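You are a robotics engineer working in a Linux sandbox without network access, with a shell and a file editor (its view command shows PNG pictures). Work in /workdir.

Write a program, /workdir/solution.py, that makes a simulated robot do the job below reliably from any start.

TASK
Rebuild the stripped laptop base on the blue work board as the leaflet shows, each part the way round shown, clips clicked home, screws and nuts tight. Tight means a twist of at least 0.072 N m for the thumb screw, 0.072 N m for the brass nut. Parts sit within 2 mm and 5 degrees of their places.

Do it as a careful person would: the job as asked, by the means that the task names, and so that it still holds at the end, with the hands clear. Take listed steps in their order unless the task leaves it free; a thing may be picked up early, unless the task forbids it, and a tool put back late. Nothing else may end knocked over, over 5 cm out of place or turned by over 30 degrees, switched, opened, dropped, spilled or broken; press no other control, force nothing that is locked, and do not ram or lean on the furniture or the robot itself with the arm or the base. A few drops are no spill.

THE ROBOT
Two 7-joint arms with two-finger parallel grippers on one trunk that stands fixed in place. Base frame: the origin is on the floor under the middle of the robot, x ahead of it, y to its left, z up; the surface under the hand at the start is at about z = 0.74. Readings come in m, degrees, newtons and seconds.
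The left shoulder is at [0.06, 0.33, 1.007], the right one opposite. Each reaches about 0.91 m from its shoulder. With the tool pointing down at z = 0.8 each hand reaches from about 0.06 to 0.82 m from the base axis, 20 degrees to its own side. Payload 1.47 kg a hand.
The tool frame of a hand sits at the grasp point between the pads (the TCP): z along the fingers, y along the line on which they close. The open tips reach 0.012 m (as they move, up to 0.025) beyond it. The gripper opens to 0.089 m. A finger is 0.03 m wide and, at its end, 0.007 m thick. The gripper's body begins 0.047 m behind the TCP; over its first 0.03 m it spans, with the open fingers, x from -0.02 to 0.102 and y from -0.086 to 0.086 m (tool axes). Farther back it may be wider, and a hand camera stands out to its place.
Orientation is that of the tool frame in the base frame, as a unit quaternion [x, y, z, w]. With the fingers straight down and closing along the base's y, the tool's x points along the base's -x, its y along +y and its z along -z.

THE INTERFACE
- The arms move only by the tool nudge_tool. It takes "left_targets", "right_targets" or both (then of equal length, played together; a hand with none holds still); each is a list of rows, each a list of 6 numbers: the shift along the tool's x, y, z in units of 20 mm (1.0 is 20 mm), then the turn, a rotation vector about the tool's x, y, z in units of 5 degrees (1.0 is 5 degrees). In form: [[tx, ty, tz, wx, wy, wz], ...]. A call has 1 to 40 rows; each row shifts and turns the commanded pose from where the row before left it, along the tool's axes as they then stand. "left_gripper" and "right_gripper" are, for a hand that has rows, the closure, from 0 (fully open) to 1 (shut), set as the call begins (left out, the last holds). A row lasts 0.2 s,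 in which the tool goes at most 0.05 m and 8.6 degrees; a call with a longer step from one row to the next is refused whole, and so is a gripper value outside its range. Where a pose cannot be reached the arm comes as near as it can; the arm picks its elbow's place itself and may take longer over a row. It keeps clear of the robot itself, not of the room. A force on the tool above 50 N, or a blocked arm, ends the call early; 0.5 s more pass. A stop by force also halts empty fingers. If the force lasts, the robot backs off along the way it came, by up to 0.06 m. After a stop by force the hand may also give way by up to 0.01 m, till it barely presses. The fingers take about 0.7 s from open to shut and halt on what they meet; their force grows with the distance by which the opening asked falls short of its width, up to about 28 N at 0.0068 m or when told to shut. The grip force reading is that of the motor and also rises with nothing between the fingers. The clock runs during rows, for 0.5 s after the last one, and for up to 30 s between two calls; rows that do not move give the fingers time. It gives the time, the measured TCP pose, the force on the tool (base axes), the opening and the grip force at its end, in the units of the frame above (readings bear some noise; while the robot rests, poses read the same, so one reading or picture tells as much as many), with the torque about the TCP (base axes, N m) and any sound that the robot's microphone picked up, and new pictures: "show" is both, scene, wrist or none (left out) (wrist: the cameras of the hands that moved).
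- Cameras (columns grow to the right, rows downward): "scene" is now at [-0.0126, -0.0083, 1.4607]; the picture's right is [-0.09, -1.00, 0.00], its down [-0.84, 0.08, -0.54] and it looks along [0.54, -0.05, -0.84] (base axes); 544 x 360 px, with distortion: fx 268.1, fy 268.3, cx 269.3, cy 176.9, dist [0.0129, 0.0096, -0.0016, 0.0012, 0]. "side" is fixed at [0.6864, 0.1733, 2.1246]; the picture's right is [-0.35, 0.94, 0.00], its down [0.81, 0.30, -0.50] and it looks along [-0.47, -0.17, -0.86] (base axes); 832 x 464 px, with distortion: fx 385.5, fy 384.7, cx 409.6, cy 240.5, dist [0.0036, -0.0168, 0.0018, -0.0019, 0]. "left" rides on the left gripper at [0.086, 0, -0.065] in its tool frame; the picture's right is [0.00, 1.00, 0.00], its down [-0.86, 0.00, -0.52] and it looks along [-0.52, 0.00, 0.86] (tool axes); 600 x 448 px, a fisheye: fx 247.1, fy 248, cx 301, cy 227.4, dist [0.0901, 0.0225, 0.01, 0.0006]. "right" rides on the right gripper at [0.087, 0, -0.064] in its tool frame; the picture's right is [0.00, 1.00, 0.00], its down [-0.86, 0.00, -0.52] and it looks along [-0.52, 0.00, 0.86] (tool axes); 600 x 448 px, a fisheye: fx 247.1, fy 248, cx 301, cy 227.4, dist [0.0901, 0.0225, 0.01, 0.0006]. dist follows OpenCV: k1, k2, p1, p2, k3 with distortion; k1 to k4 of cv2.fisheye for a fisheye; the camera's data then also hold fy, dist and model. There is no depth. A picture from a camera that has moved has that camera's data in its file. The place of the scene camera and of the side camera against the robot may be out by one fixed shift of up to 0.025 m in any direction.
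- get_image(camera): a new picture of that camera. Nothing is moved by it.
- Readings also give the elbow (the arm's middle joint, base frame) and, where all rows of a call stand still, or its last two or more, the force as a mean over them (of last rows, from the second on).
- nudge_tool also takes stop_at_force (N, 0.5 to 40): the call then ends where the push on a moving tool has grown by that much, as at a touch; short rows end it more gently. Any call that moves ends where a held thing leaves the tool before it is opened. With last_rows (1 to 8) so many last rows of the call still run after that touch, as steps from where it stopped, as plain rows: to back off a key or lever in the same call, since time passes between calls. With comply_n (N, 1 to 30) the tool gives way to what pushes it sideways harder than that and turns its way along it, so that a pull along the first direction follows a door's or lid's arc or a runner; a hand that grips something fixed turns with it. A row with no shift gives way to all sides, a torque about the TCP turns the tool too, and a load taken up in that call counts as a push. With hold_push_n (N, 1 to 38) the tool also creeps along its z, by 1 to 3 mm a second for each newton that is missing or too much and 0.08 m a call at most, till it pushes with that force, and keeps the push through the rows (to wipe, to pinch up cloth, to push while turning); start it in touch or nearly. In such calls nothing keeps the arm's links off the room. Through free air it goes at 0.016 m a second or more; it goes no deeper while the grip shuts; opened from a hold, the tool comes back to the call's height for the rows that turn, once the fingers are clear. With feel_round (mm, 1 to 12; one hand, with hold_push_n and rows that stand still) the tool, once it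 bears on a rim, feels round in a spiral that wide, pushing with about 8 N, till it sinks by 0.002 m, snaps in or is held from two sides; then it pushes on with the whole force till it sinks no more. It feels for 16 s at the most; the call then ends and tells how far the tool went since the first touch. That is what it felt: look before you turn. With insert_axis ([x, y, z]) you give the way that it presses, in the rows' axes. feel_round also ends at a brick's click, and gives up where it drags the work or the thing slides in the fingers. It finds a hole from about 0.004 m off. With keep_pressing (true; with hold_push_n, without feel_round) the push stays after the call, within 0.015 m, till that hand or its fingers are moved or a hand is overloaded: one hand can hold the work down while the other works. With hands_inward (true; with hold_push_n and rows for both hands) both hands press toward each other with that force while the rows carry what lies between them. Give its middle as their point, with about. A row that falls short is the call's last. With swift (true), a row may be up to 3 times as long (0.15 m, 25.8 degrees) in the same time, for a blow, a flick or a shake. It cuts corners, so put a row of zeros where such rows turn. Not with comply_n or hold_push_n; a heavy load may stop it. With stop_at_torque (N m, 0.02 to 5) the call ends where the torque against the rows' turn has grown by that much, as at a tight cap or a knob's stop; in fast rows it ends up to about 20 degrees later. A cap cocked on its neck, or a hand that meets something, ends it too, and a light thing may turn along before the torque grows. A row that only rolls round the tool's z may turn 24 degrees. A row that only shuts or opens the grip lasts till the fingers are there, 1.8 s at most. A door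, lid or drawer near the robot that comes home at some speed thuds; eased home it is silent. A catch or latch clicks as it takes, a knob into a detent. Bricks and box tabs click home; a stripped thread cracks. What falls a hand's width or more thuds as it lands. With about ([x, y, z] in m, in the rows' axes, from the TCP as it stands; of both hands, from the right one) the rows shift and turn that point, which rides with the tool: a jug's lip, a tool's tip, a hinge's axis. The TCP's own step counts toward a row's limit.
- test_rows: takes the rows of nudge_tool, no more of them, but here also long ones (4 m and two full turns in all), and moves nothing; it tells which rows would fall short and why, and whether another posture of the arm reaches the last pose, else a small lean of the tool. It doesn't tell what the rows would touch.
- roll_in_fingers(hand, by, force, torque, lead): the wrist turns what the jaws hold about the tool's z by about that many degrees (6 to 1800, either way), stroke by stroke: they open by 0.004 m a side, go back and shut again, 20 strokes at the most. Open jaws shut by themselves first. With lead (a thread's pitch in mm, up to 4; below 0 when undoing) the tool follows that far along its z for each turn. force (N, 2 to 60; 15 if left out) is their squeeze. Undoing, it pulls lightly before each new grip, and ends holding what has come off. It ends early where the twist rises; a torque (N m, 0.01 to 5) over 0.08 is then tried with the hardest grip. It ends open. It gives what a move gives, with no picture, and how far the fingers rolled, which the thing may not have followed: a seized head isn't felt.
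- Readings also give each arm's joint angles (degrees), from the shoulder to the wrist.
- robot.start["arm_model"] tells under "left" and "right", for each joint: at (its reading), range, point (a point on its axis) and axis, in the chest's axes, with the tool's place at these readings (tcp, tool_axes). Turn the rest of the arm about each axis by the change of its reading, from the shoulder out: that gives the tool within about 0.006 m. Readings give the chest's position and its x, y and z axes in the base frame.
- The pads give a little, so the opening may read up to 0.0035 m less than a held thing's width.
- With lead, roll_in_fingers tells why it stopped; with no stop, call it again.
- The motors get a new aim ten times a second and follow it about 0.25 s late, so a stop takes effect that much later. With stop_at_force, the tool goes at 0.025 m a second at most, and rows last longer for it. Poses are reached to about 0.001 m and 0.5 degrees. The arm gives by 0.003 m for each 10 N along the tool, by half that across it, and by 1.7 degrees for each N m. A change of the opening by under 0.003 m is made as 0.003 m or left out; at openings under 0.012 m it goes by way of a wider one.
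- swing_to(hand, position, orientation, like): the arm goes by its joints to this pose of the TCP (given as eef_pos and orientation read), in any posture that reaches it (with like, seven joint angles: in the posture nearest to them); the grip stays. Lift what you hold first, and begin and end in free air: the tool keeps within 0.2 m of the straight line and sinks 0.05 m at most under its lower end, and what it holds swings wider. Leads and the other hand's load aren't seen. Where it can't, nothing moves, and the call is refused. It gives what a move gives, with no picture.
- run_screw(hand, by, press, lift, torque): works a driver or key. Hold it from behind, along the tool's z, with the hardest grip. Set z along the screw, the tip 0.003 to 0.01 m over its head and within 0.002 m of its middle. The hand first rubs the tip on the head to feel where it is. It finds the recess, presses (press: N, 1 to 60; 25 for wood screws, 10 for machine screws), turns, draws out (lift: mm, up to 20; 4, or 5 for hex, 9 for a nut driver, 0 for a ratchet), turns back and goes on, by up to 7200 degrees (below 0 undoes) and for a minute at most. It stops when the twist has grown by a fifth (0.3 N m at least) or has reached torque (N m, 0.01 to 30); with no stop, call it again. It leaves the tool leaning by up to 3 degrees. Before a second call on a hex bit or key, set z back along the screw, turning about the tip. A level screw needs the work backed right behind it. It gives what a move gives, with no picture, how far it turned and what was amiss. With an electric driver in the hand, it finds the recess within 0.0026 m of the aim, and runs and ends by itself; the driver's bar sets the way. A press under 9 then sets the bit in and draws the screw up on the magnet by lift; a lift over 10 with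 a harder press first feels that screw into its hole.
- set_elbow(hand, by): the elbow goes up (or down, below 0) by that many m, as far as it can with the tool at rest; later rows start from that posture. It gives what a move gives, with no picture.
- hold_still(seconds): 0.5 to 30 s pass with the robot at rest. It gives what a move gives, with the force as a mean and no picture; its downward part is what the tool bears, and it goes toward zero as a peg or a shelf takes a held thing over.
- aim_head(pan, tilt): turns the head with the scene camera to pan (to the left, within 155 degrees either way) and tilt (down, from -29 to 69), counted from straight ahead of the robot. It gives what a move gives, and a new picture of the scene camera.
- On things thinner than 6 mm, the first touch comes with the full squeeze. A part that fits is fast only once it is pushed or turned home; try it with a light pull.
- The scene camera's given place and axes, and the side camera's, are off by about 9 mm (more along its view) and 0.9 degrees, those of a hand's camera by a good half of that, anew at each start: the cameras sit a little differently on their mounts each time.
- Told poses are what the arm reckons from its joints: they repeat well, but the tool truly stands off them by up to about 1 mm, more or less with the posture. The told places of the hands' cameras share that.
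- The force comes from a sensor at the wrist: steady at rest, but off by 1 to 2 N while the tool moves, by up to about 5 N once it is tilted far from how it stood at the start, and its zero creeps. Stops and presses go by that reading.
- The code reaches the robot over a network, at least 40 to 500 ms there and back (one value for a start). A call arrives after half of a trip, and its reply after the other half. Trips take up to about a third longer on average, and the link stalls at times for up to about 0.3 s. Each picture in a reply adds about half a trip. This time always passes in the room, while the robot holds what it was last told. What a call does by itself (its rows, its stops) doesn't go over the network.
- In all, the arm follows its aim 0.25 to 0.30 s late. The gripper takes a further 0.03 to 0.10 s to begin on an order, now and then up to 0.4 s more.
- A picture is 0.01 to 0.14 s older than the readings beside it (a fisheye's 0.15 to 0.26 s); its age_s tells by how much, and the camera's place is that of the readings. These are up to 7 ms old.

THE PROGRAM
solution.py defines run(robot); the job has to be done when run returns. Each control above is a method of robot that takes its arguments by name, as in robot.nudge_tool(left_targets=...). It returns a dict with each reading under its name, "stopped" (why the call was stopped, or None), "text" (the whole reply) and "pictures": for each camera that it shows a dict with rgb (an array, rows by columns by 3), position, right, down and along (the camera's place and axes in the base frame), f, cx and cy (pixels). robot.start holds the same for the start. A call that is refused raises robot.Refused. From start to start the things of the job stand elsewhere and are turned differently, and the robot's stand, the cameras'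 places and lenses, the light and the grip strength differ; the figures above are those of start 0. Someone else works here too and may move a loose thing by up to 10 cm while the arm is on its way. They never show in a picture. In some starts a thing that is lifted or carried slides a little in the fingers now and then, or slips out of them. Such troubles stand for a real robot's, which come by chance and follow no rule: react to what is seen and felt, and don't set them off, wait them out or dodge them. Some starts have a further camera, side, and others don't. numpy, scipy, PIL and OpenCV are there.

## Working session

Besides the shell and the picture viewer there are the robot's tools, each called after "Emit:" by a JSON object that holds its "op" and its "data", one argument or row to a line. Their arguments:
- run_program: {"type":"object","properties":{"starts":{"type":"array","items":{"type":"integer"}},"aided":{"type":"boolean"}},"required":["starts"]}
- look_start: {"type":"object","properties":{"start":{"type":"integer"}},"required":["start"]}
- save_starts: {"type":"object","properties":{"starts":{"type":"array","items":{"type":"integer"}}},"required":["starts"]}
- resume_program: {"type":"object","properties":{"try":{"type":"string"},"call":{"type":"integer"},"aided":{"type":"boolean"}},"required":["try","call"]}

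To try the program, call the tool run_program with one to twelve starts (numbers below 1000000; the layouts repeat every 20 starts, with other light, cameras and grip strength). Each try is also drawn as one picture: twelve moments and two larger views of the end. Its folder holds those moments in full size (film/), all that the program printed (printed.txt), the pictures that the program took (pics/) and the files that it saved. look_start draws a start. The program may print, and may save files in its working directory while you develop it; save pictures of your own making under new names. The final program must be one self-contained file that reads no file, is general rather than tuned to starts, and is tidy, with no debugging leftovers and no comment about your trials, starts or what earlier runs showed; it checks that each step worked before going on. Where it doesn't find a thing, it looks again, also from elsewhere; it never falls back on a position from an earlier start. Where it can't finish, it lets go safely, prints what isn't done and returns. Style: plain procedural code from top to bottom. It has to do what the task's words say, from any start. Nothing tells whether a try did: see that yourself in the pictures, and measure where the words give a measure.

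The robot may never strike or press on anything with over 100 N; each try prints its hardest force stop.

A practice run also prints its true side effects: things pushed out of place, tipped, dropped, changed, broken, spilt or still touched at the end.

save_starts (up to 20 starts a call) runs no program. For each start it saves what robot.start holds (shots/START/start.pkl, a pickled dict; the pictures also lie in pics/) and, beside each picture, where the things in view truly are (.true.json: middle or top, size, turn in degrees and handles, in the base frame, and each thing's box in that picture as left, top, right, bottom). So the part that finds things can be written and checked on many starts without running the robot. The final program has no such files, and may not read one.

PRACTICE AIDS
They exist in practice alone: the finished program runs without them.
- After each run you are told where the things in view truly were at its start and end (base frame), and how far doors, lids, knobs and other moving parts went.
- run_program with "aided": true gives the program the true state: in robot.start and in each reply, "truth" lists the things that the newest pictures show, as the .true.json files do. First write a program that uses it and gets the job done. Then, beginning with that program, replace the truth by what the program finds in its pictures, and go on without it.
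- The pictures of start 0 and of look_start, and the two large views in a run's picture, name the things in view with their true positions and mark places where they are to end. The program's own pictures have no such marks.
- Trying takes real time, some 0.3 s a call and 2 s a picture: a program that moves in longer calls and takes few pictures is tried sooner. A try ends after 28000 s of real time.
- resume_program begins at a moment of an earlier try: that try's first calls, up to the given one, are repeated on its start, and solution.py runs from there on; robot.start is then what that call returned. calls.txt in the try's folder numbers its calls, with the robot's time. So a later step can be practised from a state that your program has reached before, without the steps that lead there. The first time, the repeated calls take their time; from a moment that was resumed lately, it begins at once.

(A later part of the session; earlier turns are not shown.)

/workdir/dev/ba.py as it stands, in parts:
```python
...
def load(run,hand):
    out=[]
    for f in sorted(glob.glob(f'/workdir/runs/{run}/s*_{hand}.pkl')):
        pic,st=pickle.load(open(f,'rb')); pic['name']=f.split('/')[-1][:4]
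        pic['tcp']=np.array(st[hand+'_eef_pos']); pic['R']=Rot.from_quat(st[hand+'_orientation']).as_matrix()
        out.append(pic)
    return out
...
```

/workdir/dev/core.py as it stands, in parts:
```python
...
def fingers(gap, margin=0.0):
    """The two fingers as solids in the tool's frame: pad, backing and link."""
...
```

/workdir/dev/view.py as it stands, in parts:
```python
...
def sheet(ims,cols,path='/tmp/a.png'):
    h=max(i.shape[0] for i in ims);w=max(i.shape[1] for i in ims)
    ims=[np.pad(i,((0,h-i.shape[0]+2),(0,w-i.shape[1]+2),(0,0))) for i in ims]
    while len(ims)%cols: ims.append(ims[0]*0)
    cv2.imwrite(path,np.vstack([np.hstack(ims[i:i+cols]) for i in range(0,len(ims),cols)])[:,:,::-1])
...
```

Emit:
{"op": "run_program", "data": {
  "starts": [0,2,3,4,5,9]
}}

```text
start 0: the program ran to its end; ended at 56 s after 38 calls; force stops 0; side effects: none; picture: runs/008_start0/film.png
truly, at the start (base frame, m): laptop speaker middle [0.382, 0.252, 0.754], turned -95.0 degrees; laptop speaker middle [0.452, 0.357, 0.754], turned -94.0 degrees; red port card middle [0.425, 0.125, 0.76], turned -90.0 degrees; orange switch card middle [0.418, 0.265, 0.76], turned -90.0 degrees; laptop mainboard middle [0.558, -0.37, 0.77], turned -90.0 degrees; socket processor middle [0.335, -0.152, 0.757], turned -90.0 degrees; laptop heat sink middle [0.41, -0.315, 0.761], turned -90.0 degrees; laptop fan middle [0.351, -0.508, 0.753], turned 88.0 degrees; power jack middle [0.312, 0.243, 0.754], turned -163.0 degrees; small drive middle [0.51, 0.135, 0.752], turned -90.0 degrees; thumb screw middle [0.487, 0.357, 0.754], turned 87.0 degrees; thumb screw middle [0.281, 0.273, 0.746], turned -34.0 degrees; brass nut middle [0.485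, -0.466, 0.753], turned -30.0 degrees; brass nut middle [0.314, -0.292, 0.753], turned -47.0 degrees; laptop memory middle [0.335, 0.038, 0.758], turned -90.0 degrees; laptop memory middle [0.335, -0.064, 0.758], turned -90.0 degrees
truly, at the end (base frame, m): laptop speaker middle [0.382, 0.252, 0.754], turned -94.0 degrees; laptop speaker middle [0.452, 0.357, 0.754], turned -94.0 degrees; red port card middle [0.425, 0.125, 0.76], turned -90.0 degrees; orange switch card middle [0.418, 0.265, 0.76], turned -90.0 degrees; laptop mainboard middle [0.558, -0.37, 0.77], turned -90.0 degrees; socket processor middle [0.335, -0.152, 0.757], turned -90.0 degrees; laptop heat sink middle [0.41, -0.315, 0.761], turned -90.0 degrees; laptop fan middle [0.351, -0.508, 0.753], turned 88.0 degrees; power jack middle [0.312, 0.243, 0.754], turned -163.0 degrees; small drive middle [0.51, 0.135, 0.752], turned -90.0 degrees; thumb screw middle [0.489, 0.359, 0.754], turned 38.0 degrees; thumb screw middle [0.281, 0.273, 0.746], turned -34.0 degrees; brass nut middle [0.485, -0.466, 0.753], turned -30.0 degrees; brass nut middle [0.314, -0.292, 0.753], turned -47.0 degrees; laptop memory middle [0.335, 0.038, 0.758], turned -90.0 degrees; laptop memory middle [0.335, -0.064, 0.758], turned -90.0 degrees
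[490. -80. 751.]
survey left 9.2 [379.2 177.2 891.5] [  43.8  -17.1  -18.   146.9   -6.8   49.7 -138.7] 28
survey right 9.2 [ 369.6 -356.5  890.6] [  12.5  -26.9  -17.4  154.7   -9.9   51.4 -136.8] 30
survey left 11.1 [548.1 184.3 891. ] [  38.2   13.1  -22.9  114.9    6.3   53.  -147.6] 36
survey right 11.1 [ 541.1 -353.9  890.7] [  16.3    7.9  -19.8  121.2    3.4   51.5 -145.8] 38
survey left 12.9 [539.8 345.  891.1] [  27.3    8.1  -30.   121.6    5.6   51.4 -147.4] 45
survey right 12.9 [ 531.1 -514.9  892.2] [   4.2   12.9  -27.   115.4    6.9   53.3 -148. ] 48
survey left 15.0 [371.9 342.8 891. ] [  26.2  -28.5  -28.2  154.1  -16.8   52.8 -130.2] 54
survey right 15.0 [ 354.3 -516.3  890.2] [  -2.   -20.   -30.   147.9  -12.7   50.3 -134.3] 56
survey left 17.9 [378.  -17.8 891.3] [  55.2    5.6   -7.9  123.4    1.1   51.2 -144.1] 65
high left 19.9 [519.8 -82.6 892.1] [  49.9   32.5  -10.4   85.3    6.4   62.4 -146.3] 73
low left 21.6 [ 470.7 -134.3  805.8] [  53.8   39.3   -6.7   88.7    5.1   52.3 -142.9] 79
low left 24.9 [ 470.  -135.2  806.1] [ 66.6  41.9 -23.3  87.6  19.1  54.6 -66.5] 91
low left 28.3 [ 470.  -135.   806.1] [ 77.9  46.8 -39.3  86.9  32.7  58.3  11.8] 103
touch left stopped in row 19 (left hand): the force on the tool changed by as much as was asked; the commanded pose now lies on the row's line, as far along as the tool got [ 469.9 -135.   775.7] [0.  0.  0.6] 32.7
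survey right 38.5 [ 378.8 -154.2  891.1] [  33.8  -14.3   -4.9  145.2   -1.7   49.1 -142.7] 142
high right 40.4 [520.2 -87.2 890.8] [  32.6   14.2   -5.1  112.3    1.3   53.6 -143.7] 149
low right 42.1 [ 469.4 -135.4  806.1] [  30.8   12.    -5.4  131.7    2.1   36.3 -141.6] 156
low right 45.4 [ 470.7 -134.5  805.7] [ 38.8  12.5 -13.4 131.5   5.1  36.4 -58.8] 170
low right 48.7 [ 470.3 -135.2  806.3] [ 51.1  13.4 -25.6 131.3   9.5  37.   23. ] 184
touch right stopped in row 19 (right hand): the force on the tool changed by as much as was asked; the commanded pose now lies on the row's line, as far along as the tool got [ 470.3 -135.1  775.6] [0.  0.1 0.4] 53.1

start 2: the program ran to its end; ended at 53 s after 38 calls; force stops 0; side effects: none; picture: runs/008_start2/film.png
truly, at the start (base frame, m): laptop speaker middle [0.632, 0.429, 0.748], turned -1.0 degrees; laptop speaker middle [0.412, 0.364, 0.754], turned 158.0 degrees; red port card middle [0.525, 0.175, 0.76], turned -90.0 degrees; orange switch card middle [0.518, 0.315, 0.76], turned -90.0 degrees; laptop mainboard middle [0.658, -0.32, 0.77], turned -90.0 degrees; socket processor middle [0.435, -0.102, 0.757], turned -90.0 degrees; laptop heat sink middle [0.51, -0.265, 0.761], turned -90.0 degrees; laptop fan middle [0.42, -0.397, 0.753], turned -52.0 degrees; power jack middle [0.423, 0.209, 0.754], turned -61.0 degrees; small drive middle [0.61, 0.185, 0.752], turned -90.0 degrees; thumb screw middle [0.575, 0.375, 0.754], turned -13.0 degrees; thumb screw middle [0.532, 0.358, 0.754], turned 153.0 degrees; brass nut middle [0.468, -0.459, 0.753], turned 0.0 degrees; brass nut middle [0.413, -0.204, 0.753], turned -87.0 degrees; laptop memory middle [0.435, 0.088, 0.758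], turned -90.0 degrees; laptop memory middle [0.435, -0.014, 0.758], turned -90.0 degrees
truly, at the end (base frame, m): laptop speaker middle [0.632, 0.429, 0.748], turned -1.0 degrees; laptop speaker middle [0.412, 0.364, 0.754], turned 158.0 degrees; red port card middle [0.525, 0.175, 0.76], turned -90.0 degrees; orange switch card middle [0.518, 0.315, 0.76], turned -90.0 degrees; laptop mainboard middle [0.658, -0.32, 0.77], turned -90.0 degrees; socket processor middle [0.435, -0.102, 0.757], turned -90.0 degrees; laptop heat sink middle [0.51, -0.265, 0.761], turned -90.0 degrees; laptop fan middle [0.42, -0.397, 0.753], turned -52.0 degrees; power jack middle [0.423, 0.209, 0.754], turned -61.0 degrees; small drive middle [0.61, 0.185, 0.752], turned -90.0 degrees; thumb screw middle [0.533, 0.359, 0.754], turned 63.0 degrees; brass nut middle [0.468, -0.459, 0.753], turned 0.0 degrees; brass nut middle [0.413, -0.204, 0.753], turned -87.0 degrees; laptop memory middle [0.435, 0.088, 0.758], turned -90.0 degrees; laptop memory middle [0.435, -0.014, 0.758], turned -90.0 degrees; radio card middle [0.435, -0.168, 0.757], turned -90.0 degrees
[590. -30. 751.]
survey left 4.4 [476.1 236.8 891.1] [  23.9   -2.3  -11.3  132.8   -0.6   49.7 -142.8] 14
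survey right 4.4 [ 473.6 -301.3  891.6] [  19.3   -4.8  -15.3  135.4   -1.5   49.2 -142.4] 16
survey left 6.3 [645.2 238.6 890.8] [  18.    27.7  -11.    92.9    5.8   59.9 -146.2] 22
survey right 6.3 [ 643.4 -302.5  891. ] [  14.4   26.3  -14.    95.5    7.4   59.  -147.3] 24
survey left 8.3 [638.9 398.  890.8] [   6.4   26.2  -15.7   95.9    8.2   58.8 -147.8] 30
survey right 8.3 [ 635.6 -461.5  891.3] [   4.1   28.3  -20.7   93.5   11.2   60.1 -149.6] 32
survey left 10.3 [467.5 398.5 891.7] [   7.9   -5.   -17.2  135.5   -2.    49.4 -142.1] 38
survey right 10.3 [ 462.8 -462.   891.5] [   6.2   -3.3  -24.1  133.6   -1.9   49.4 -141.8] 40
survey left 13.2 [480.1  41.8 890.8] [  33.4   12.2    1.1  114.8   -0.3   52.9 -142.5] 49
high left 15.2 [619.2 -26.6 891.1] [  31.7   43.5    1.4   66.7   -1.2   70.  -141.6] 55
low left 17.0 [570.1 -85.7 806.2] [  37.7   46.8    2.    75.3   -1.3   57.6 -139.5] 61
low left 20.4 [570.3 -85.2 806.5] [ 48.6  48.  -14.   74.4  12.1  59.1 -61.3] 74
low left 23.8 [570.3 -85.  806.4] [ 58.3  50.8 -29.1  74.4  25.6  61.1  16.9] 84
touch left stopped in row 19 (left hand): the force on the tool changed by as much as was asked; the commanded pose now lies on the row's line, as far along as the tool got [570.1 -84.4 775.6] [0.3 0.3 0.7] 28.4
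survey right 34.9 [ 479.3 -105.8  890.8] [  28.     6.4    0.2  122.5   -0.3   51.3 -142.9] 124
high right 36.9 [620.1 -38.1 890.9] [  26.8   35.3    0.9   80.3   -0.6   64.2 -141.9] 133
low right 38.7 [570. -85. 807.] [  27.1   29.5   -1.7  104.5    1.3   46.  -141. ] 141
low right 42.1 [570.  -84.8 805.6] [ 41.   30.8 -17.3 104.5  12.2  46.5 -63.1] 155
low right 45.5 [570.2 -84.9 805.3] [ 54.4  34.4 -32.8 103.8  23.9  48.8  14.5] 168
touch right stopped in row 17 (right hand): the force on the tool changed by as much as was asked; the commanded pose now lies on the row's line, as far along as the tool got [569.9 -84.7 775.4] [0.  0.  0.5] 49.7

start 3: the program ran to its end; ended at 50 s after 38 calls; force stops 0; side effects: none; picture: runs/008_start3/film.png
truly, at the start (base frame, m): laptop speaker middle [0.629, 0.496, 0.754], turned 82.0 degrees; laptop speaker middle [0.564, 0.511, 0.754], turned -122.0 degrees; red port card middle [0.525, 0.325, 0.76], turned -90.0 degrees; orange switch card middle [0.518, 0.465, 0.76], turned -90.0 degrees; laptop mainboard middle [0.658, -0.17, 0.77], turned -90.0 degrees; socket processor middle [0.435, 0.048, 0.757], turned -90.0 degrees; laptop heat sink middle [0.44, -0.098, 0.753], turned -83.0 degrees; laptop fan middle [0.452, -0.328, 0.752], turned -173.0 degrees; power jack middle [0.455, 0.354, 0.754], turned -26.0 degrees; small drive middle [0.61, 0.335, 0.752], turned -90.0 degrees; thumb screw middle [0.46, 0.542, 0.754], turned -95.0 degrees; thumb screw middle [0.437, 0.472, 0.754], turned -30.0 degrees; brass nut middle [0.392, -0.202, 0.753], turned -45.0 degrees; brass nut middle [0.54, -0.317, 0.753], turned 150.0 degrees; laptop memory middle [0.435, 0.238, 0.758], turned -90.0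 degrees; laptop memory middle [0.435, 0.136, 0.758], turned -90.0 degrees
truly, at the end (base frame, m): laptop speaker middle [0.629, 0.496, 0.754], turned 82.0 degrees; laptop speaker middle [0.564, 0.511, 0.754], turned -122.0 degrees; red port card middle [0.525, 0.325, 0.76], turned -90.0 degrees; orange switch card middle [0.518, 0.465, 0.76], turned -90.0 degrees; laptop mainboard middle [0.658, -0.17, 0.77], turned -90.0 degrees; socket processor middle [0.435, 0.048, 0.757], turned -90.0 degrees; laptop heat sink middle [0.44, -0.098, 0.753], turned -83.0 degrees; laptop fan middle [0.452, -0.328, 0.752], turned -173.0 degrees; power jack middle [0.455, 0.354, 0.754], turned -26.0 degrees; small drive middle [0.61, 0.335, 0.752], turned -90.0 degrees; thumb screw middle [0.439, 0.471, 0.754], turned -49.0 degrees; brass nut middle [0.392, -0.202, 0.753], turned -45.0 degrees; brass nut middle [0.54, -0.317, 0.753], turned 150.0 degrees; laptop memory middle [0.435, 0.238, 0.758], turned -90.0 degrees; laptop memory middle [0.435, 0.136, 0.758], turned -90.0 degrees; radio card middle [0.435, -0.018, 0.757], turned -90.0 degrees
[590. 120. 751.]
survey left 4.1 [467.4 398.8 891.1] [   4.8   -4.8  -14.3  135.5   -1.6   49.4 -142.2] 13
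survey right 4.1 [ 479.5 -137.8  891.2] [  33.1    3.8   -8.7  125.8    0.9   50.4 -143.7] 15
survey left 6.0 [638.5 397.  890.9] [   3.    25.9  -11.4   95.7    5.9   58.9 -146.3] 22
survey right 6.0 [ 647.5 -143.6  891.2] [  24.6   32.6   -9.3   84.9    5.8   63.  -146.1] 24
survey left 7.8 [631.1 555.  891.9] [  -9.5   32.5  -15.5   85.9    8.8   62.9 -147.8] 31
survey right 7.8 [ 642.9 -303.5  891.2] [  16.2   26.3  -16.2   95.7    8.4   58.9 -148. ] 33
survey left 9.6 [455.4 555.7 889.8] [  -7.     3.   -23.   127.2    1.7   50.  -144.2] 39
survey right 9.6 [ 473.4 -300.   891.4] [  20.1   -4.8  -15.8  135.3   -1.7   49.5 -141.7] 41
survey left 12.2 [478.1 203.2 891.2] [  16.1   -0.6    0.8  131.    -0.2   49.6 -143.2] 51
high left 14.1 [618.4 132.8 891.6] [  17.2   27.5    2.7   92.5   -1.3   60.3 -141.7] 57
low left 15.8 [569.6  64.3 806.2] [  24.7   30.9    3.2  102.5   -2.6   46.5 -138.2] 64
low left 19.0 [569.9  65.1 805.9] [ 38.1  31.7 -12.1 101.9   8.6  47.3 -60.4] 75
low left 22.3 [570.1  65.5 806.4] [ 51.   34.2 -27.4 101.7  20.5  48.9  16.5] 85
touch left stopped in row 18 (left hand): the force on the tool changed by as much as was asked; the commanded pose now lies on the row's line, as far along as the tool got [570.3  65.4 775.3] [0.  0.2 0.3] 26.5
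survey right 32.2 [479.3  53.9 890.7] [  37.8   22.9    5.4   99.8   -2.4   57.4 -141. ] 118
high right 33.8 [613.4 116.3 891.5] [  38.6   69.8    1.8   20.    -1.8   90.3 -141.9] 125
low right 35.7 [569.4  64.6 805.9] [  36.4   44.2    1.8   80.    -1.5   56.  -139.1] 132
low right 39.0 [570.1  65.8 805.3] [ 46.2  45.1 -11.9  79.4  10.3  56.6 -60.5] 145
low right 42.2 [569.6  64.7 807.1] [ 58.2  47.9 -29.1  79.4  24.9  59.   16.3] 157
touch right stopped in row 18 (right hand): the force on the tool changed by as much as was asked; the commanded pose now lies on the row's line, as far along as the tool got [569.7  64.6 775.5] [-0.2 -0.2  0.3] 46.5

start 4: the program ran to its end; ended at 54 s after 38 calls; force stops 0; side effects: none; picture: runs/008_start4/film.png
truly, at the start (base frame, m): laptop speaker middle [0.254, 0.327, 0.754], turned 42.0 degrees; laptop speaker middle [0.266, 0.414, 0.754], turned -129.0 degrees; red port card middle [0.375, 0.275, 0.76], turned -90.0 degrees; orange switch card middle [0.368, 0.415, 0.76], turned -90.0 degrees; laptop mainboard middle [0.508, -0.22, 0.77], turned -90.0 degrees; socket processor middle [0.285, -0.002, 0.757], turned -90.0 degrees; laptop heat sink middle [0.334, -0.176, 0.761], turned -82.0 degrees; laptop fan middle [0.306, -0.351, 0.753], turned 27.0 degrees; power jack middle [0.223, 0.189, 0.748], turned -170.0 degrees; small drive middle [0.46, 0.285, 0.752], turned -90.0 degrees; thumb screw middle [0.408, 0.479, 0.754], turned -18.0 degrees; thumb screw middle [0.338, 0.359, 0.754], turned -57.0 degrees; brass nut middle [0.434, -0.359, 0.753], turned 80.0 degrees; brass nut middle [0.25, -0.07, 0.753], turned 111.0 degrees; laptop memory middle [0.285, 0.188, 0.758], turned -90.0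 degrees; laptop memory middle [0.285, 0.086, 0.758], turned -90.0 degrees
truly, at the end (base frame, m): laptop speaker middle [0.254, 0.327, 0.754], turned 42.0 degrees; laptop speaker middle [0.266, 0.414, 0.754], turned -129.0 degrees; red port card middle [0.375, 0.275, 0.76], turned -90.0 degrees; orange switch card middle [0.368, 0.415, 0.76], turned -90.0 degrees; laptop mainboard middle [0.508, -0.22, 0.77], turned -90.0 degrees; socket processor middle [0.285, -0.002, 0.757], turned -90.0 degrees; laptop heat sink middle [0.334, -0.176, 0.761], turned -82.0 degrees; laptop fan middle [0.306, -0.351, 0.753], turned 27.0 degrees; power jack middle [0.223, 0.189, 0.748], turned -170.0 degrees; small drive middle [0.46, 0.285, 0.752], turned -90.0 degrees; thumb screw middle [0.34, 0.359, 0.754], turned -18.0 degrees; brass nut middle [0.434, -0.359, 0.753], turned 80.0 degrees; brass nut middle [0.25, -0.07, 0.753], turned 111.0 degrees; laptop memory middle [0.285, 0.188, 0.758], turned -90.0 degrees; laptop memory middle [0.285, 0.086, 0.758], turned -90.0 degrees; radio card middle [0.285, -0.068, 0.757], turned -90.0 degrees
[440.  70. 751.]
survey left 4.5 [321.8 343.2 891. ] [   9.1  -38.8  -12.3  162.8   -9.4   55.7 -137.5] 14
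survey right 4.5 [ 330.  -184.7  891.6] [  43.3  -27.5  -14.9  155.3   -8.7   51.9 -138.1] 16
survey left 6.4 [491.6 346.1 890.3] [  14.4   -1.3  -16.4  131.8   -0.5   49.7 -143. ] 22
survey right 6.4 [ 498.5 -194.   891.5] [  39.9    3.7  -22.9  126.1    1.8   50.5 -144.5] 25
survey left 8.4 [479.9 504.5 890.7] [   3.2    3.2  -26.1  126.9    2.1   50.6 -144.8] 31
survey right 8.4 [ 489.3 -355.6  890.8] [  28.3   -2.1  -31.6  132.4   -1.4   49.3 -142.5] 33
survey left 10.6 [302.2 507.9 890.6] [  -9.3  -31.4  -27.   156.3  -17.4   53.2 -131. ] 39
survey right 10.6 [ 321.1 -354.9  890.7] [  19.6  -41.5  -25.5  162.3  -19.7   57.7 -129.5] 41
survey left 13.7 [330.3 140.3 891.5] [  36.5  -21.5   -1.4  151.5   -0.7   49.8 -143.9] 50
high left 15.8 [470.1  73.8 890.4] [  34.6    7.9   -2.7  120.6    0.5   51.8 -143.5] 56
low left 17.6 [419.9  14.6 806.3] [  39.2   15.6    2.1  126.3   -1.2   37.8 -139. ] 63
low left 21.0 [420.4  15.3 806.3] [ 48.6  15.8  -7.5 126.2   3.4  38.  -57.3] 75
low left 24.4 [420.5  14.6 806.5] [ 61.5  16.9 -20.5 125.9   9.5  38.6  22.9] 86
touch left stopped in row 19 (left hand): the force on the tool changed by as much as was asked; the commanded pose now lies on the row's line, as far along as the tool got [420.2  14.8 775.1] [0.  0.  0.1] 28.9
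survey right 35.2 [328.7  10.7 891.1] [  58.    -1.1   -6.2  131.5   -0.4   49.6 -143. ] 128
high right 37.2 [470.2  74.5 890.1] [  51.    24.5   -7.5   97.7    3.9   58.1 -145.3] 135
low right 39.0 [419.6  14.8 806.9] [  53.    19.    -9.5  121.4    4.9   40.1 -143.5] 144
low right 42.4 [419.4  15.4 805.3] [ 65.5  20.4 -22.2 121.4  11.5  40.1 -62.8] 158
low right 45.9 [420.8  14.9 806.6] [ 80.   23.6 -37.5 120.8  21.5  42.   14.7] 171
touch right stopped in row 19 (right hand): the force on the tool changed by as much as was asked; the commanded pose now lies on the row's line, as far along as the tool got [420.7  14.7 775.4] [0.4 0.2 1.1] 50.5

start 5: the program ran to its end; ended at 68 s after 38 calls; force stops 0; side effects: none; picture: runs/008_start5/film.png
truly, at the start (base frame, m): laptop speaker middle [0.501, 0.513, 0.754], turned 149.0 degrees; laptop speaker middle [0.575, 0.468, 0.754], turned 75.0 degrees; red port card middle [0.475, 0.275, 0.76], turned -90.0 degrees; orange switch card middle [0.468, 0.415, 0.76], turned -90.0 degrees; laptop mainboard middle [0.608, -0.22, 0.77], turned -90.0 degrees; socket processor middle [0.385, -0.002, 0.757], turned -90.0 degrees; laptop heat sink middle [0.381, -0.164, 0.753], turned -176.0 degrees; laptop fan middle [0.486, -0.177, 0.753], turned 138.0 degrees; power jack middle [0.324, 0.327, 0.747], turned 67.0 degrees; small drive middle [0.56, 0.285, 0.752], turned -90.0 degrees; thumb screw middle [0.395, 0.434, 0.754], turned 36.0 degrees; thumb screw middle [0.556, 0.406, 0.754], turned -40.0 degrees; brass nut middle [0.39, -0.321, 0.753], turned 8.0 degrees; brass nut middle [0.501, -0.365, 0.753], turned -102.0 degrees; laptop memory middle [0.385, 0.188, 0.758], turned -90.0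 degrees; laptop memory middle [0.385, 0.086, 0.758], turned -90.0 degrees
truly, at the end (base frame, m): laptop speaker middle [0.501, 0.513, 0.754], turned 149.0 degrees; laptop speaker middle [0.575, 0.468, 0.754], turned 75.0 degrees; red port card middle [0.475, 0.275, 0.76], turned -90.0 degrees; orange switch card middle [0.468, 0.415, 0.76], turned -90.0 degrees; laptop mainboard middle [0.608, -0.22, 0.77], turned -90.0 degrees; socket processor middle [0.385, -0.002, 0.757], turned -90.0 degrees; laptop heat sink middle [0.381, -0.164, 0.753], turned -176.0 degrees; laptop fan middle [0.486, -0.177, 0.753], turned 138.0 degrees; power jack middle [0.324, 0.327, 0.747], turned 67.0 degrees; small drive middle [0.56, 0.285, 0.752], turned -90.0 degrees; thumb screw middle [0.395, 0.434, 0.754], turned 36.0 degrees; thumb screw middle [0.556, 0.406, 0.754], turned -40.0 degrees; brass nut middle [0.39, -0.321, 0.753], turned 8.0 degrees; brass nut middle [0.501, -0.365, 0.753], turned -102.0 degrees; laptop memory middle [0.385, 0.188, 0.758], turned -90.0 degrees; laptop memory middle [0.385, 0.086, 0.758], turned -90.0 degrees
[540.  70. 751.]
survey left 4.9 [421.2 345.3 890.5] [  23.4  -16.2  -25.4  145.5   -9.    49.6 -137.1] 16
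survey right 4.9 [ 428.5 -190.6  891.3] [  43.6   -9.1  -22.7  139.4   -4.3   49.2 -140.6] 19
survey left 8.1 [591.1 345.2 892.1] [  21.9   17.5  -25.7  109.5    9.3   54.8 -149.4] 26
survey right 8.1 [ 597.  -196.3  891.3] [  35.1   21.7  -24.   103.6   10.6   56.9 -149.6] 29
survey left 11.2 [580.9 503.4 891.2] [   9.5   22.1  -31.5  104.8   13.7   56.7 -151.6] 38
survey right 11.2 [ 590.8 -356.1  892.2] [  27.7   18.8  -33.5  109.3   12.8   55.3 -151.6] 42
survey left 14.2 [408.8 504.9 890.7] [   9.8  -11.1  -35.7  140.1   -8.8   49.4 -136.9] 50
survey right 14.2 [ 421.  -355.7  890.3] [  28.6  -17.4  -32.   145.7  -12.5   49.6 -134.1] 53
survey left 18.2 [431.3 146.9 892.8] [  39.9   -5.2  -13.6  135.8   -1.5   49.  -142.3] 64
high left 21.0 [569.5  78.1 890.6] [  36.5   23.3  -11.9   99.6    5.7   57.7 -146.6] 72
low left 23.5 [519.4  15.9 805.6] [  43.4   28.3   -9.9  107.4    6.4   44.6 -144.2] 81
low left 27.7 [520.4  14.4 805.9] [ 56.2  31.  -24.3 105.7  16.7  47.3 -66.1] 96
low left 31.8 [520.3  14.5 806.1] [ 69.7  35.4 -40.2 105.6  29.5  49.7  10.5] 110
touch left stopped in row 18 (left hand): the force on the tool changed by as much as was asked; the commanded pose now lies on the row's line, as far along as the tool got [519.8  15.5 775.2] [0.2 0.2 0.7] 37.0
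survey right 44.8 [429.9   2.7 891.3] [  50.9   10.2   -9.5  117.6    2.5   52.4 -145. ] 154
high right 47.5 [570.6  69.5 891.1] [  45.6   40.   -11.1   73.3    7.5   67.5 -146.4] 163
low right 50.8 [520.2  16.4 806.3] [  48.    31.8  -12.6  101.9    8.8   47.1 -145.5] 177
low right 55.0 [519.8  15.9 806.5] [ 61.5  34.6 -28.4 101.5  20.8  49.1 -68.2] 194
low right 59.1 [520.3  14.4 805.7] [ 73.5  40.3 -43.8 100.5  34.2  53.3   8.1] 212
touch right stopped in row 18 (right hand): the force on the tool changed by as much as was asked; the commanded pose now lies on the row's line, as far along as the tool got [520.5  14.2 775.1] [-0.7  0.2  0.5] 64.2

start 9: the program ran to its end; ended at 60 s after 38 calls; force stops 0; side effects: none; picture: runs/008_start9/film.png
truly, at the start (base frame, m): laptop speaker middle [0.485, 0.415, 0.753], turned -15.0 degrees; laptop speaker middle [0.393, 0.208, 0.754], turned -172.0 degrees; red port card middle [0.475, 0.175, 0.76], turned -90.0 degrees; orange switch card middle [0.468, 0.315, 0.76], turned -90.0 degrees; laptop mainboard middle [0.608, -0.32, 0.77], turned -90.0 degrees; socket processor middle [0.385, -0.102, 0.757], turned -90.0 degrees; laptop heat sink middle [0.46, -0.265, 0.761], turned -90.0 degrees; laptop fan middle [0.471, -0.375, 0.753], turned -144.0 degrees; power jack middle [0.317, 0.339, 0.747], turned -60.0 degrees; small drive middle [0.56, 0.185, 0.752], turned -90.0 degrees; thumb screw middle [0.386, 0.324, 0.754], turned -84.0 degrees; thumb screw middle [0.371, 0.247, 0.754], turned 100.0 degrees; brass nut middle [0.404, -0.444, 0.753], turned -178.0 degrees; brass nut middle [0.328, -0.426, 0.746], turned -66.0 degrees; laptop memory middle [0.385, 0.088, 0.758], turned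 -90.0 degrees; laptop memory middle [0.385, -0.014, 0.758], turned -90.0 degrees
truly, at the end (base frame, m): laptop speaker middle [0.485, 0.415, 0.753], turned -15.0 degrees; laptop speaker middle [0.393, 0.208, 0.754], turned -172.0 degrees; red port card middle [0.475, 0.175, 0.76], turned -90.0 degrees; orange switch card middle [0.468, 0.315, 0.76], turned -90.0 degrees; laptop mainboard middle [0.608, -0.32, 0.77], turned -90.0 degrees; socket processor middle [0.385, -0.102, 0.757], turned -90.0 degrees; laptop heat sink middle [0.46, -0.265, 0.761], turned -90.0 degrees; laptop fan middle [0.471, -0.375, 0.753], turned -144.0 degrees; power jack middle [0.317, 0.339, 0.747], turned -60.0 degrees; small drive middle [0.56, 0.185, 0.752], turned -90.0 degrees; thumb screw middle [0.387, 0.323, 0.754], turned -57.0 degrees; thumb screw middle [0.372, 0.248, 0.754], turned 59.0 degrees; brass nut middle [0.404, -0.444, 0.753], turned -178.0 degrees; brass nut middle [0.328, -0.426, 0.746], turned -66.0 degrees; laptop memory middle [0.385, 0.088, 0.758], turned -90.0 degrees; laptop memory middle [0.385, -0.014, 0.758], turned -90.0 degrees
[540. -30. 751.]
survey left 4.9 [428.  235.5 890.6] [  39.8  -12.3  -24.9  142.3   -7.    49.  -138.6] 17
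survey right 4.9 [ 423.8 -301.1  891.3] [  30.1  -15.6  -25.1  145.    -8.9   49.5 -136.9] 19
survey left 7.5 [595.1 238.4 890.8] [  33.2   20.2  -26.2  106.1   10.7   56.4 -150.1] 27
survey right 7.5 [ 593.2 -302.3  890.2] [  26.9   18.2  -26.1  108.9    9.4   54.9 -149.5] 29
survey left 10.0 [587.8 398.7 891.9] [  24.    19.3  -34.6  109.    13.3   55.5 -151.8] 37
survey right 10.0 [ 585.  -461.3  891.9] [  15.8   21.   -33.4  106.4   13.8   56.8 -152.1] 40
survey left 12.8 [416.9 399.  890.1] [  26.5  -17.9  -36.8  145.2  -13.9   49.9 -133.3] 48
survey right 12.8 [ 411.4 -463.3  890.4] [  15.9  -14.8  -36.1  143.   -11.4   49.5 -135. ] 51
survey left 16.3 [431.1  39.  890.8] [  51.4    5.9  -13.6  123.3    1.9   51.1 -144.4] 62
high left 18.7 [570.2 -27.8 890.9] [  46.2   34.4  -14.8   82.9    9.1   63.8 -147.7] 68
low left 20.9 [520.2 -84.9 806.3] [  51.7   39.8  -12.3   88.3    9.8   53.  -145.9] 75
low left 24.7 [520.4 -84.9 806.6] [ 62.6  42.3 -26.8  88.2  22.1  54.7 -68.2] 88
low left 28.5 [520.5 -84.9 805.4] [ 73.2  48.  -42.1  86.7  35.3  59.2  10.1] 102
touch left stopped in row 18 (left hand): the force on the tool changed by as much as was asked; the commanded pose now lies on the row's line, as far along as the tool got [520.4 -85.2 775.2] [-0.1  0.2  0.3] 33.1
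survey right 39.3 [ 429.  -103.5  891.4] [  42.9   -1.3  -11.3  131.6   -0.4   49.7 -142.8] 139
high right 41.7 [570.7 -35.5 890.6] [  40.    27.3  -12.1   93.7    6.3   59.7 -146.8] 148
low right 43.8 [519.2 -84.7 806.1] [  39.1   22.8  -11.7  116.1    7.3   41.8 -145.1] 156
low right 47.6 [520.5 -85.2 806.2] [ 54.4  25.3 -28.  115.5  17.1  43.3 -67.1] 173
low right 51.5 [520.1 -85.  806.1] [ 67.5  29.5 -42.2 115.1  27.7  45.5  11.1] 189
touch right stopped in row 19 (right hand): the force on the tool changed by as much as was asked; the commanded pose now lies on the row's line, as far along as the tool got [520.8 -85.  775.7] [-0.1 -0.3  0. ] 56.3
```

```bash
ls -la --time-style=full-iso /workdir/runs/008_start*/printed.txt
```

```text
-rw-r--r-- 1 agent agent 2083 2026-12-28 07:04:12.828913640 +0000 /workdir/runs/008_start0/printed.txt
-rw-r--r-- 1 agent agent 2051 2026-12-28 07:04:36.292817471 +0000 /workdir/runs/008_start2/printed.txt
-rw-r--r-- 1 agent agent 2052 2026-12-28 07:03:45.272685142 +0000 /workdir/runs/008_start3/printed.txt
-rw-r--r-- 1 agent agent 2051 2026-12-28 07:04:46.080913013 +0000 /workdir/runs/008_start4/printed.txt
-rw-r--r-- 1 agent agent 2057 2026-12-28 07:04:41.397747757 +0000 /workdir/runs/008_start5/printed.txt
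-rw-r--r-- 1 agent agent 2063 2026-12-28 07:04:20.196493221 +0000 /workdir/runs/008_start9/printed.txt
```

View /workdir/runs/008_start2/film.png

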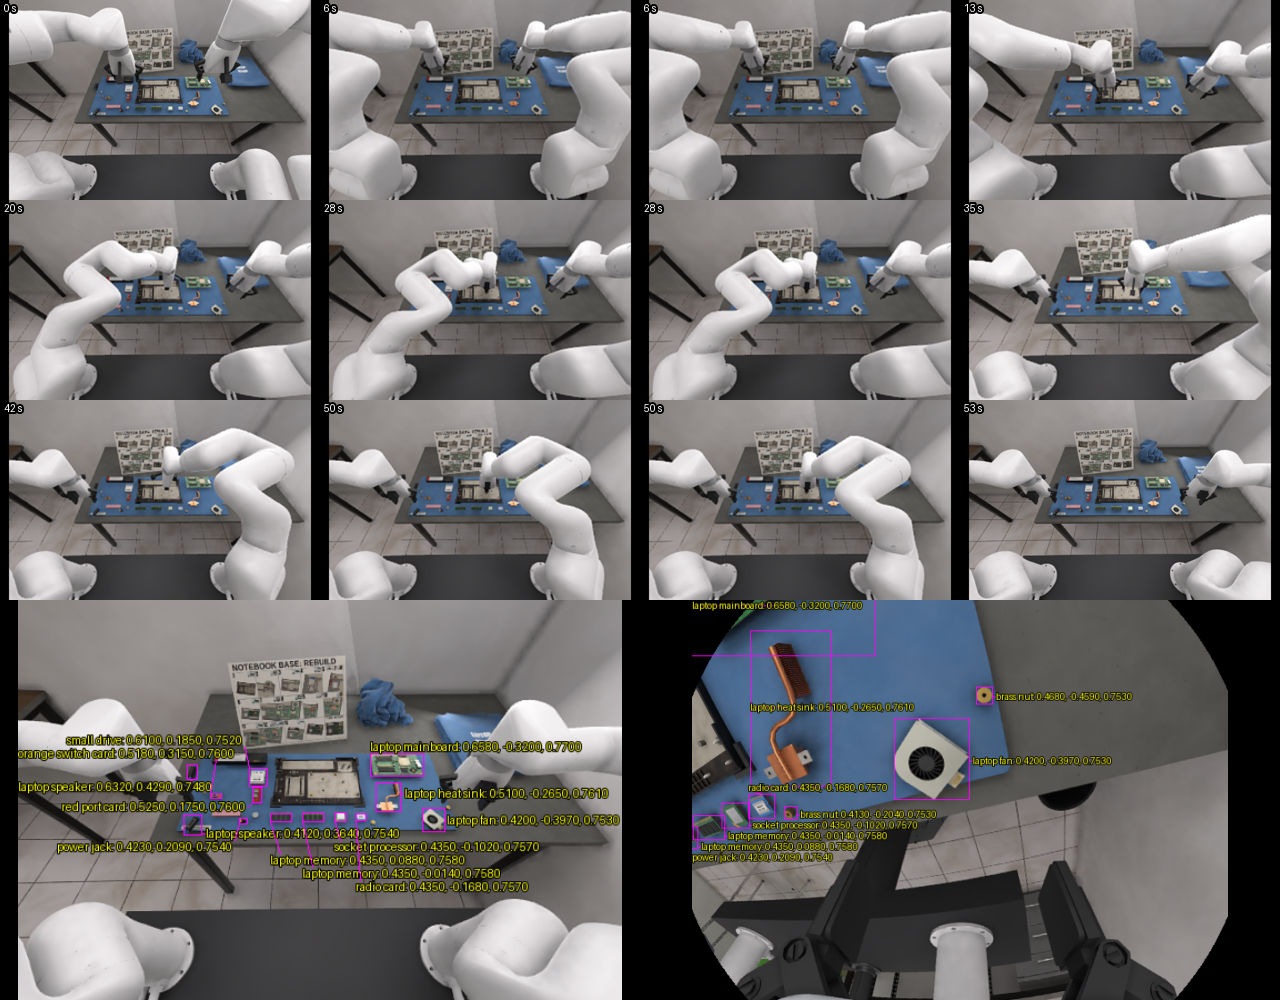

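```bash
cd /workdir/dev
cat > /tmp/m.py <<'E'
import sys,pickle,glob; sys.path.insert(0,'/workdir/dev')
from view import *
ims=[]
for s in (0,2,3,4,5,9):
    for f in ('v001_survey_left','v008_survey_right','v011_low_left'):
        p,r=pickle.load(open(f'/workdir/runs/008_start{s}/{f}.pkl','rb')); ims.append(p['rgb'][:300])
sheet(ims,3)
E
python3 /tmp/m.py
```

```text
(no output)
```

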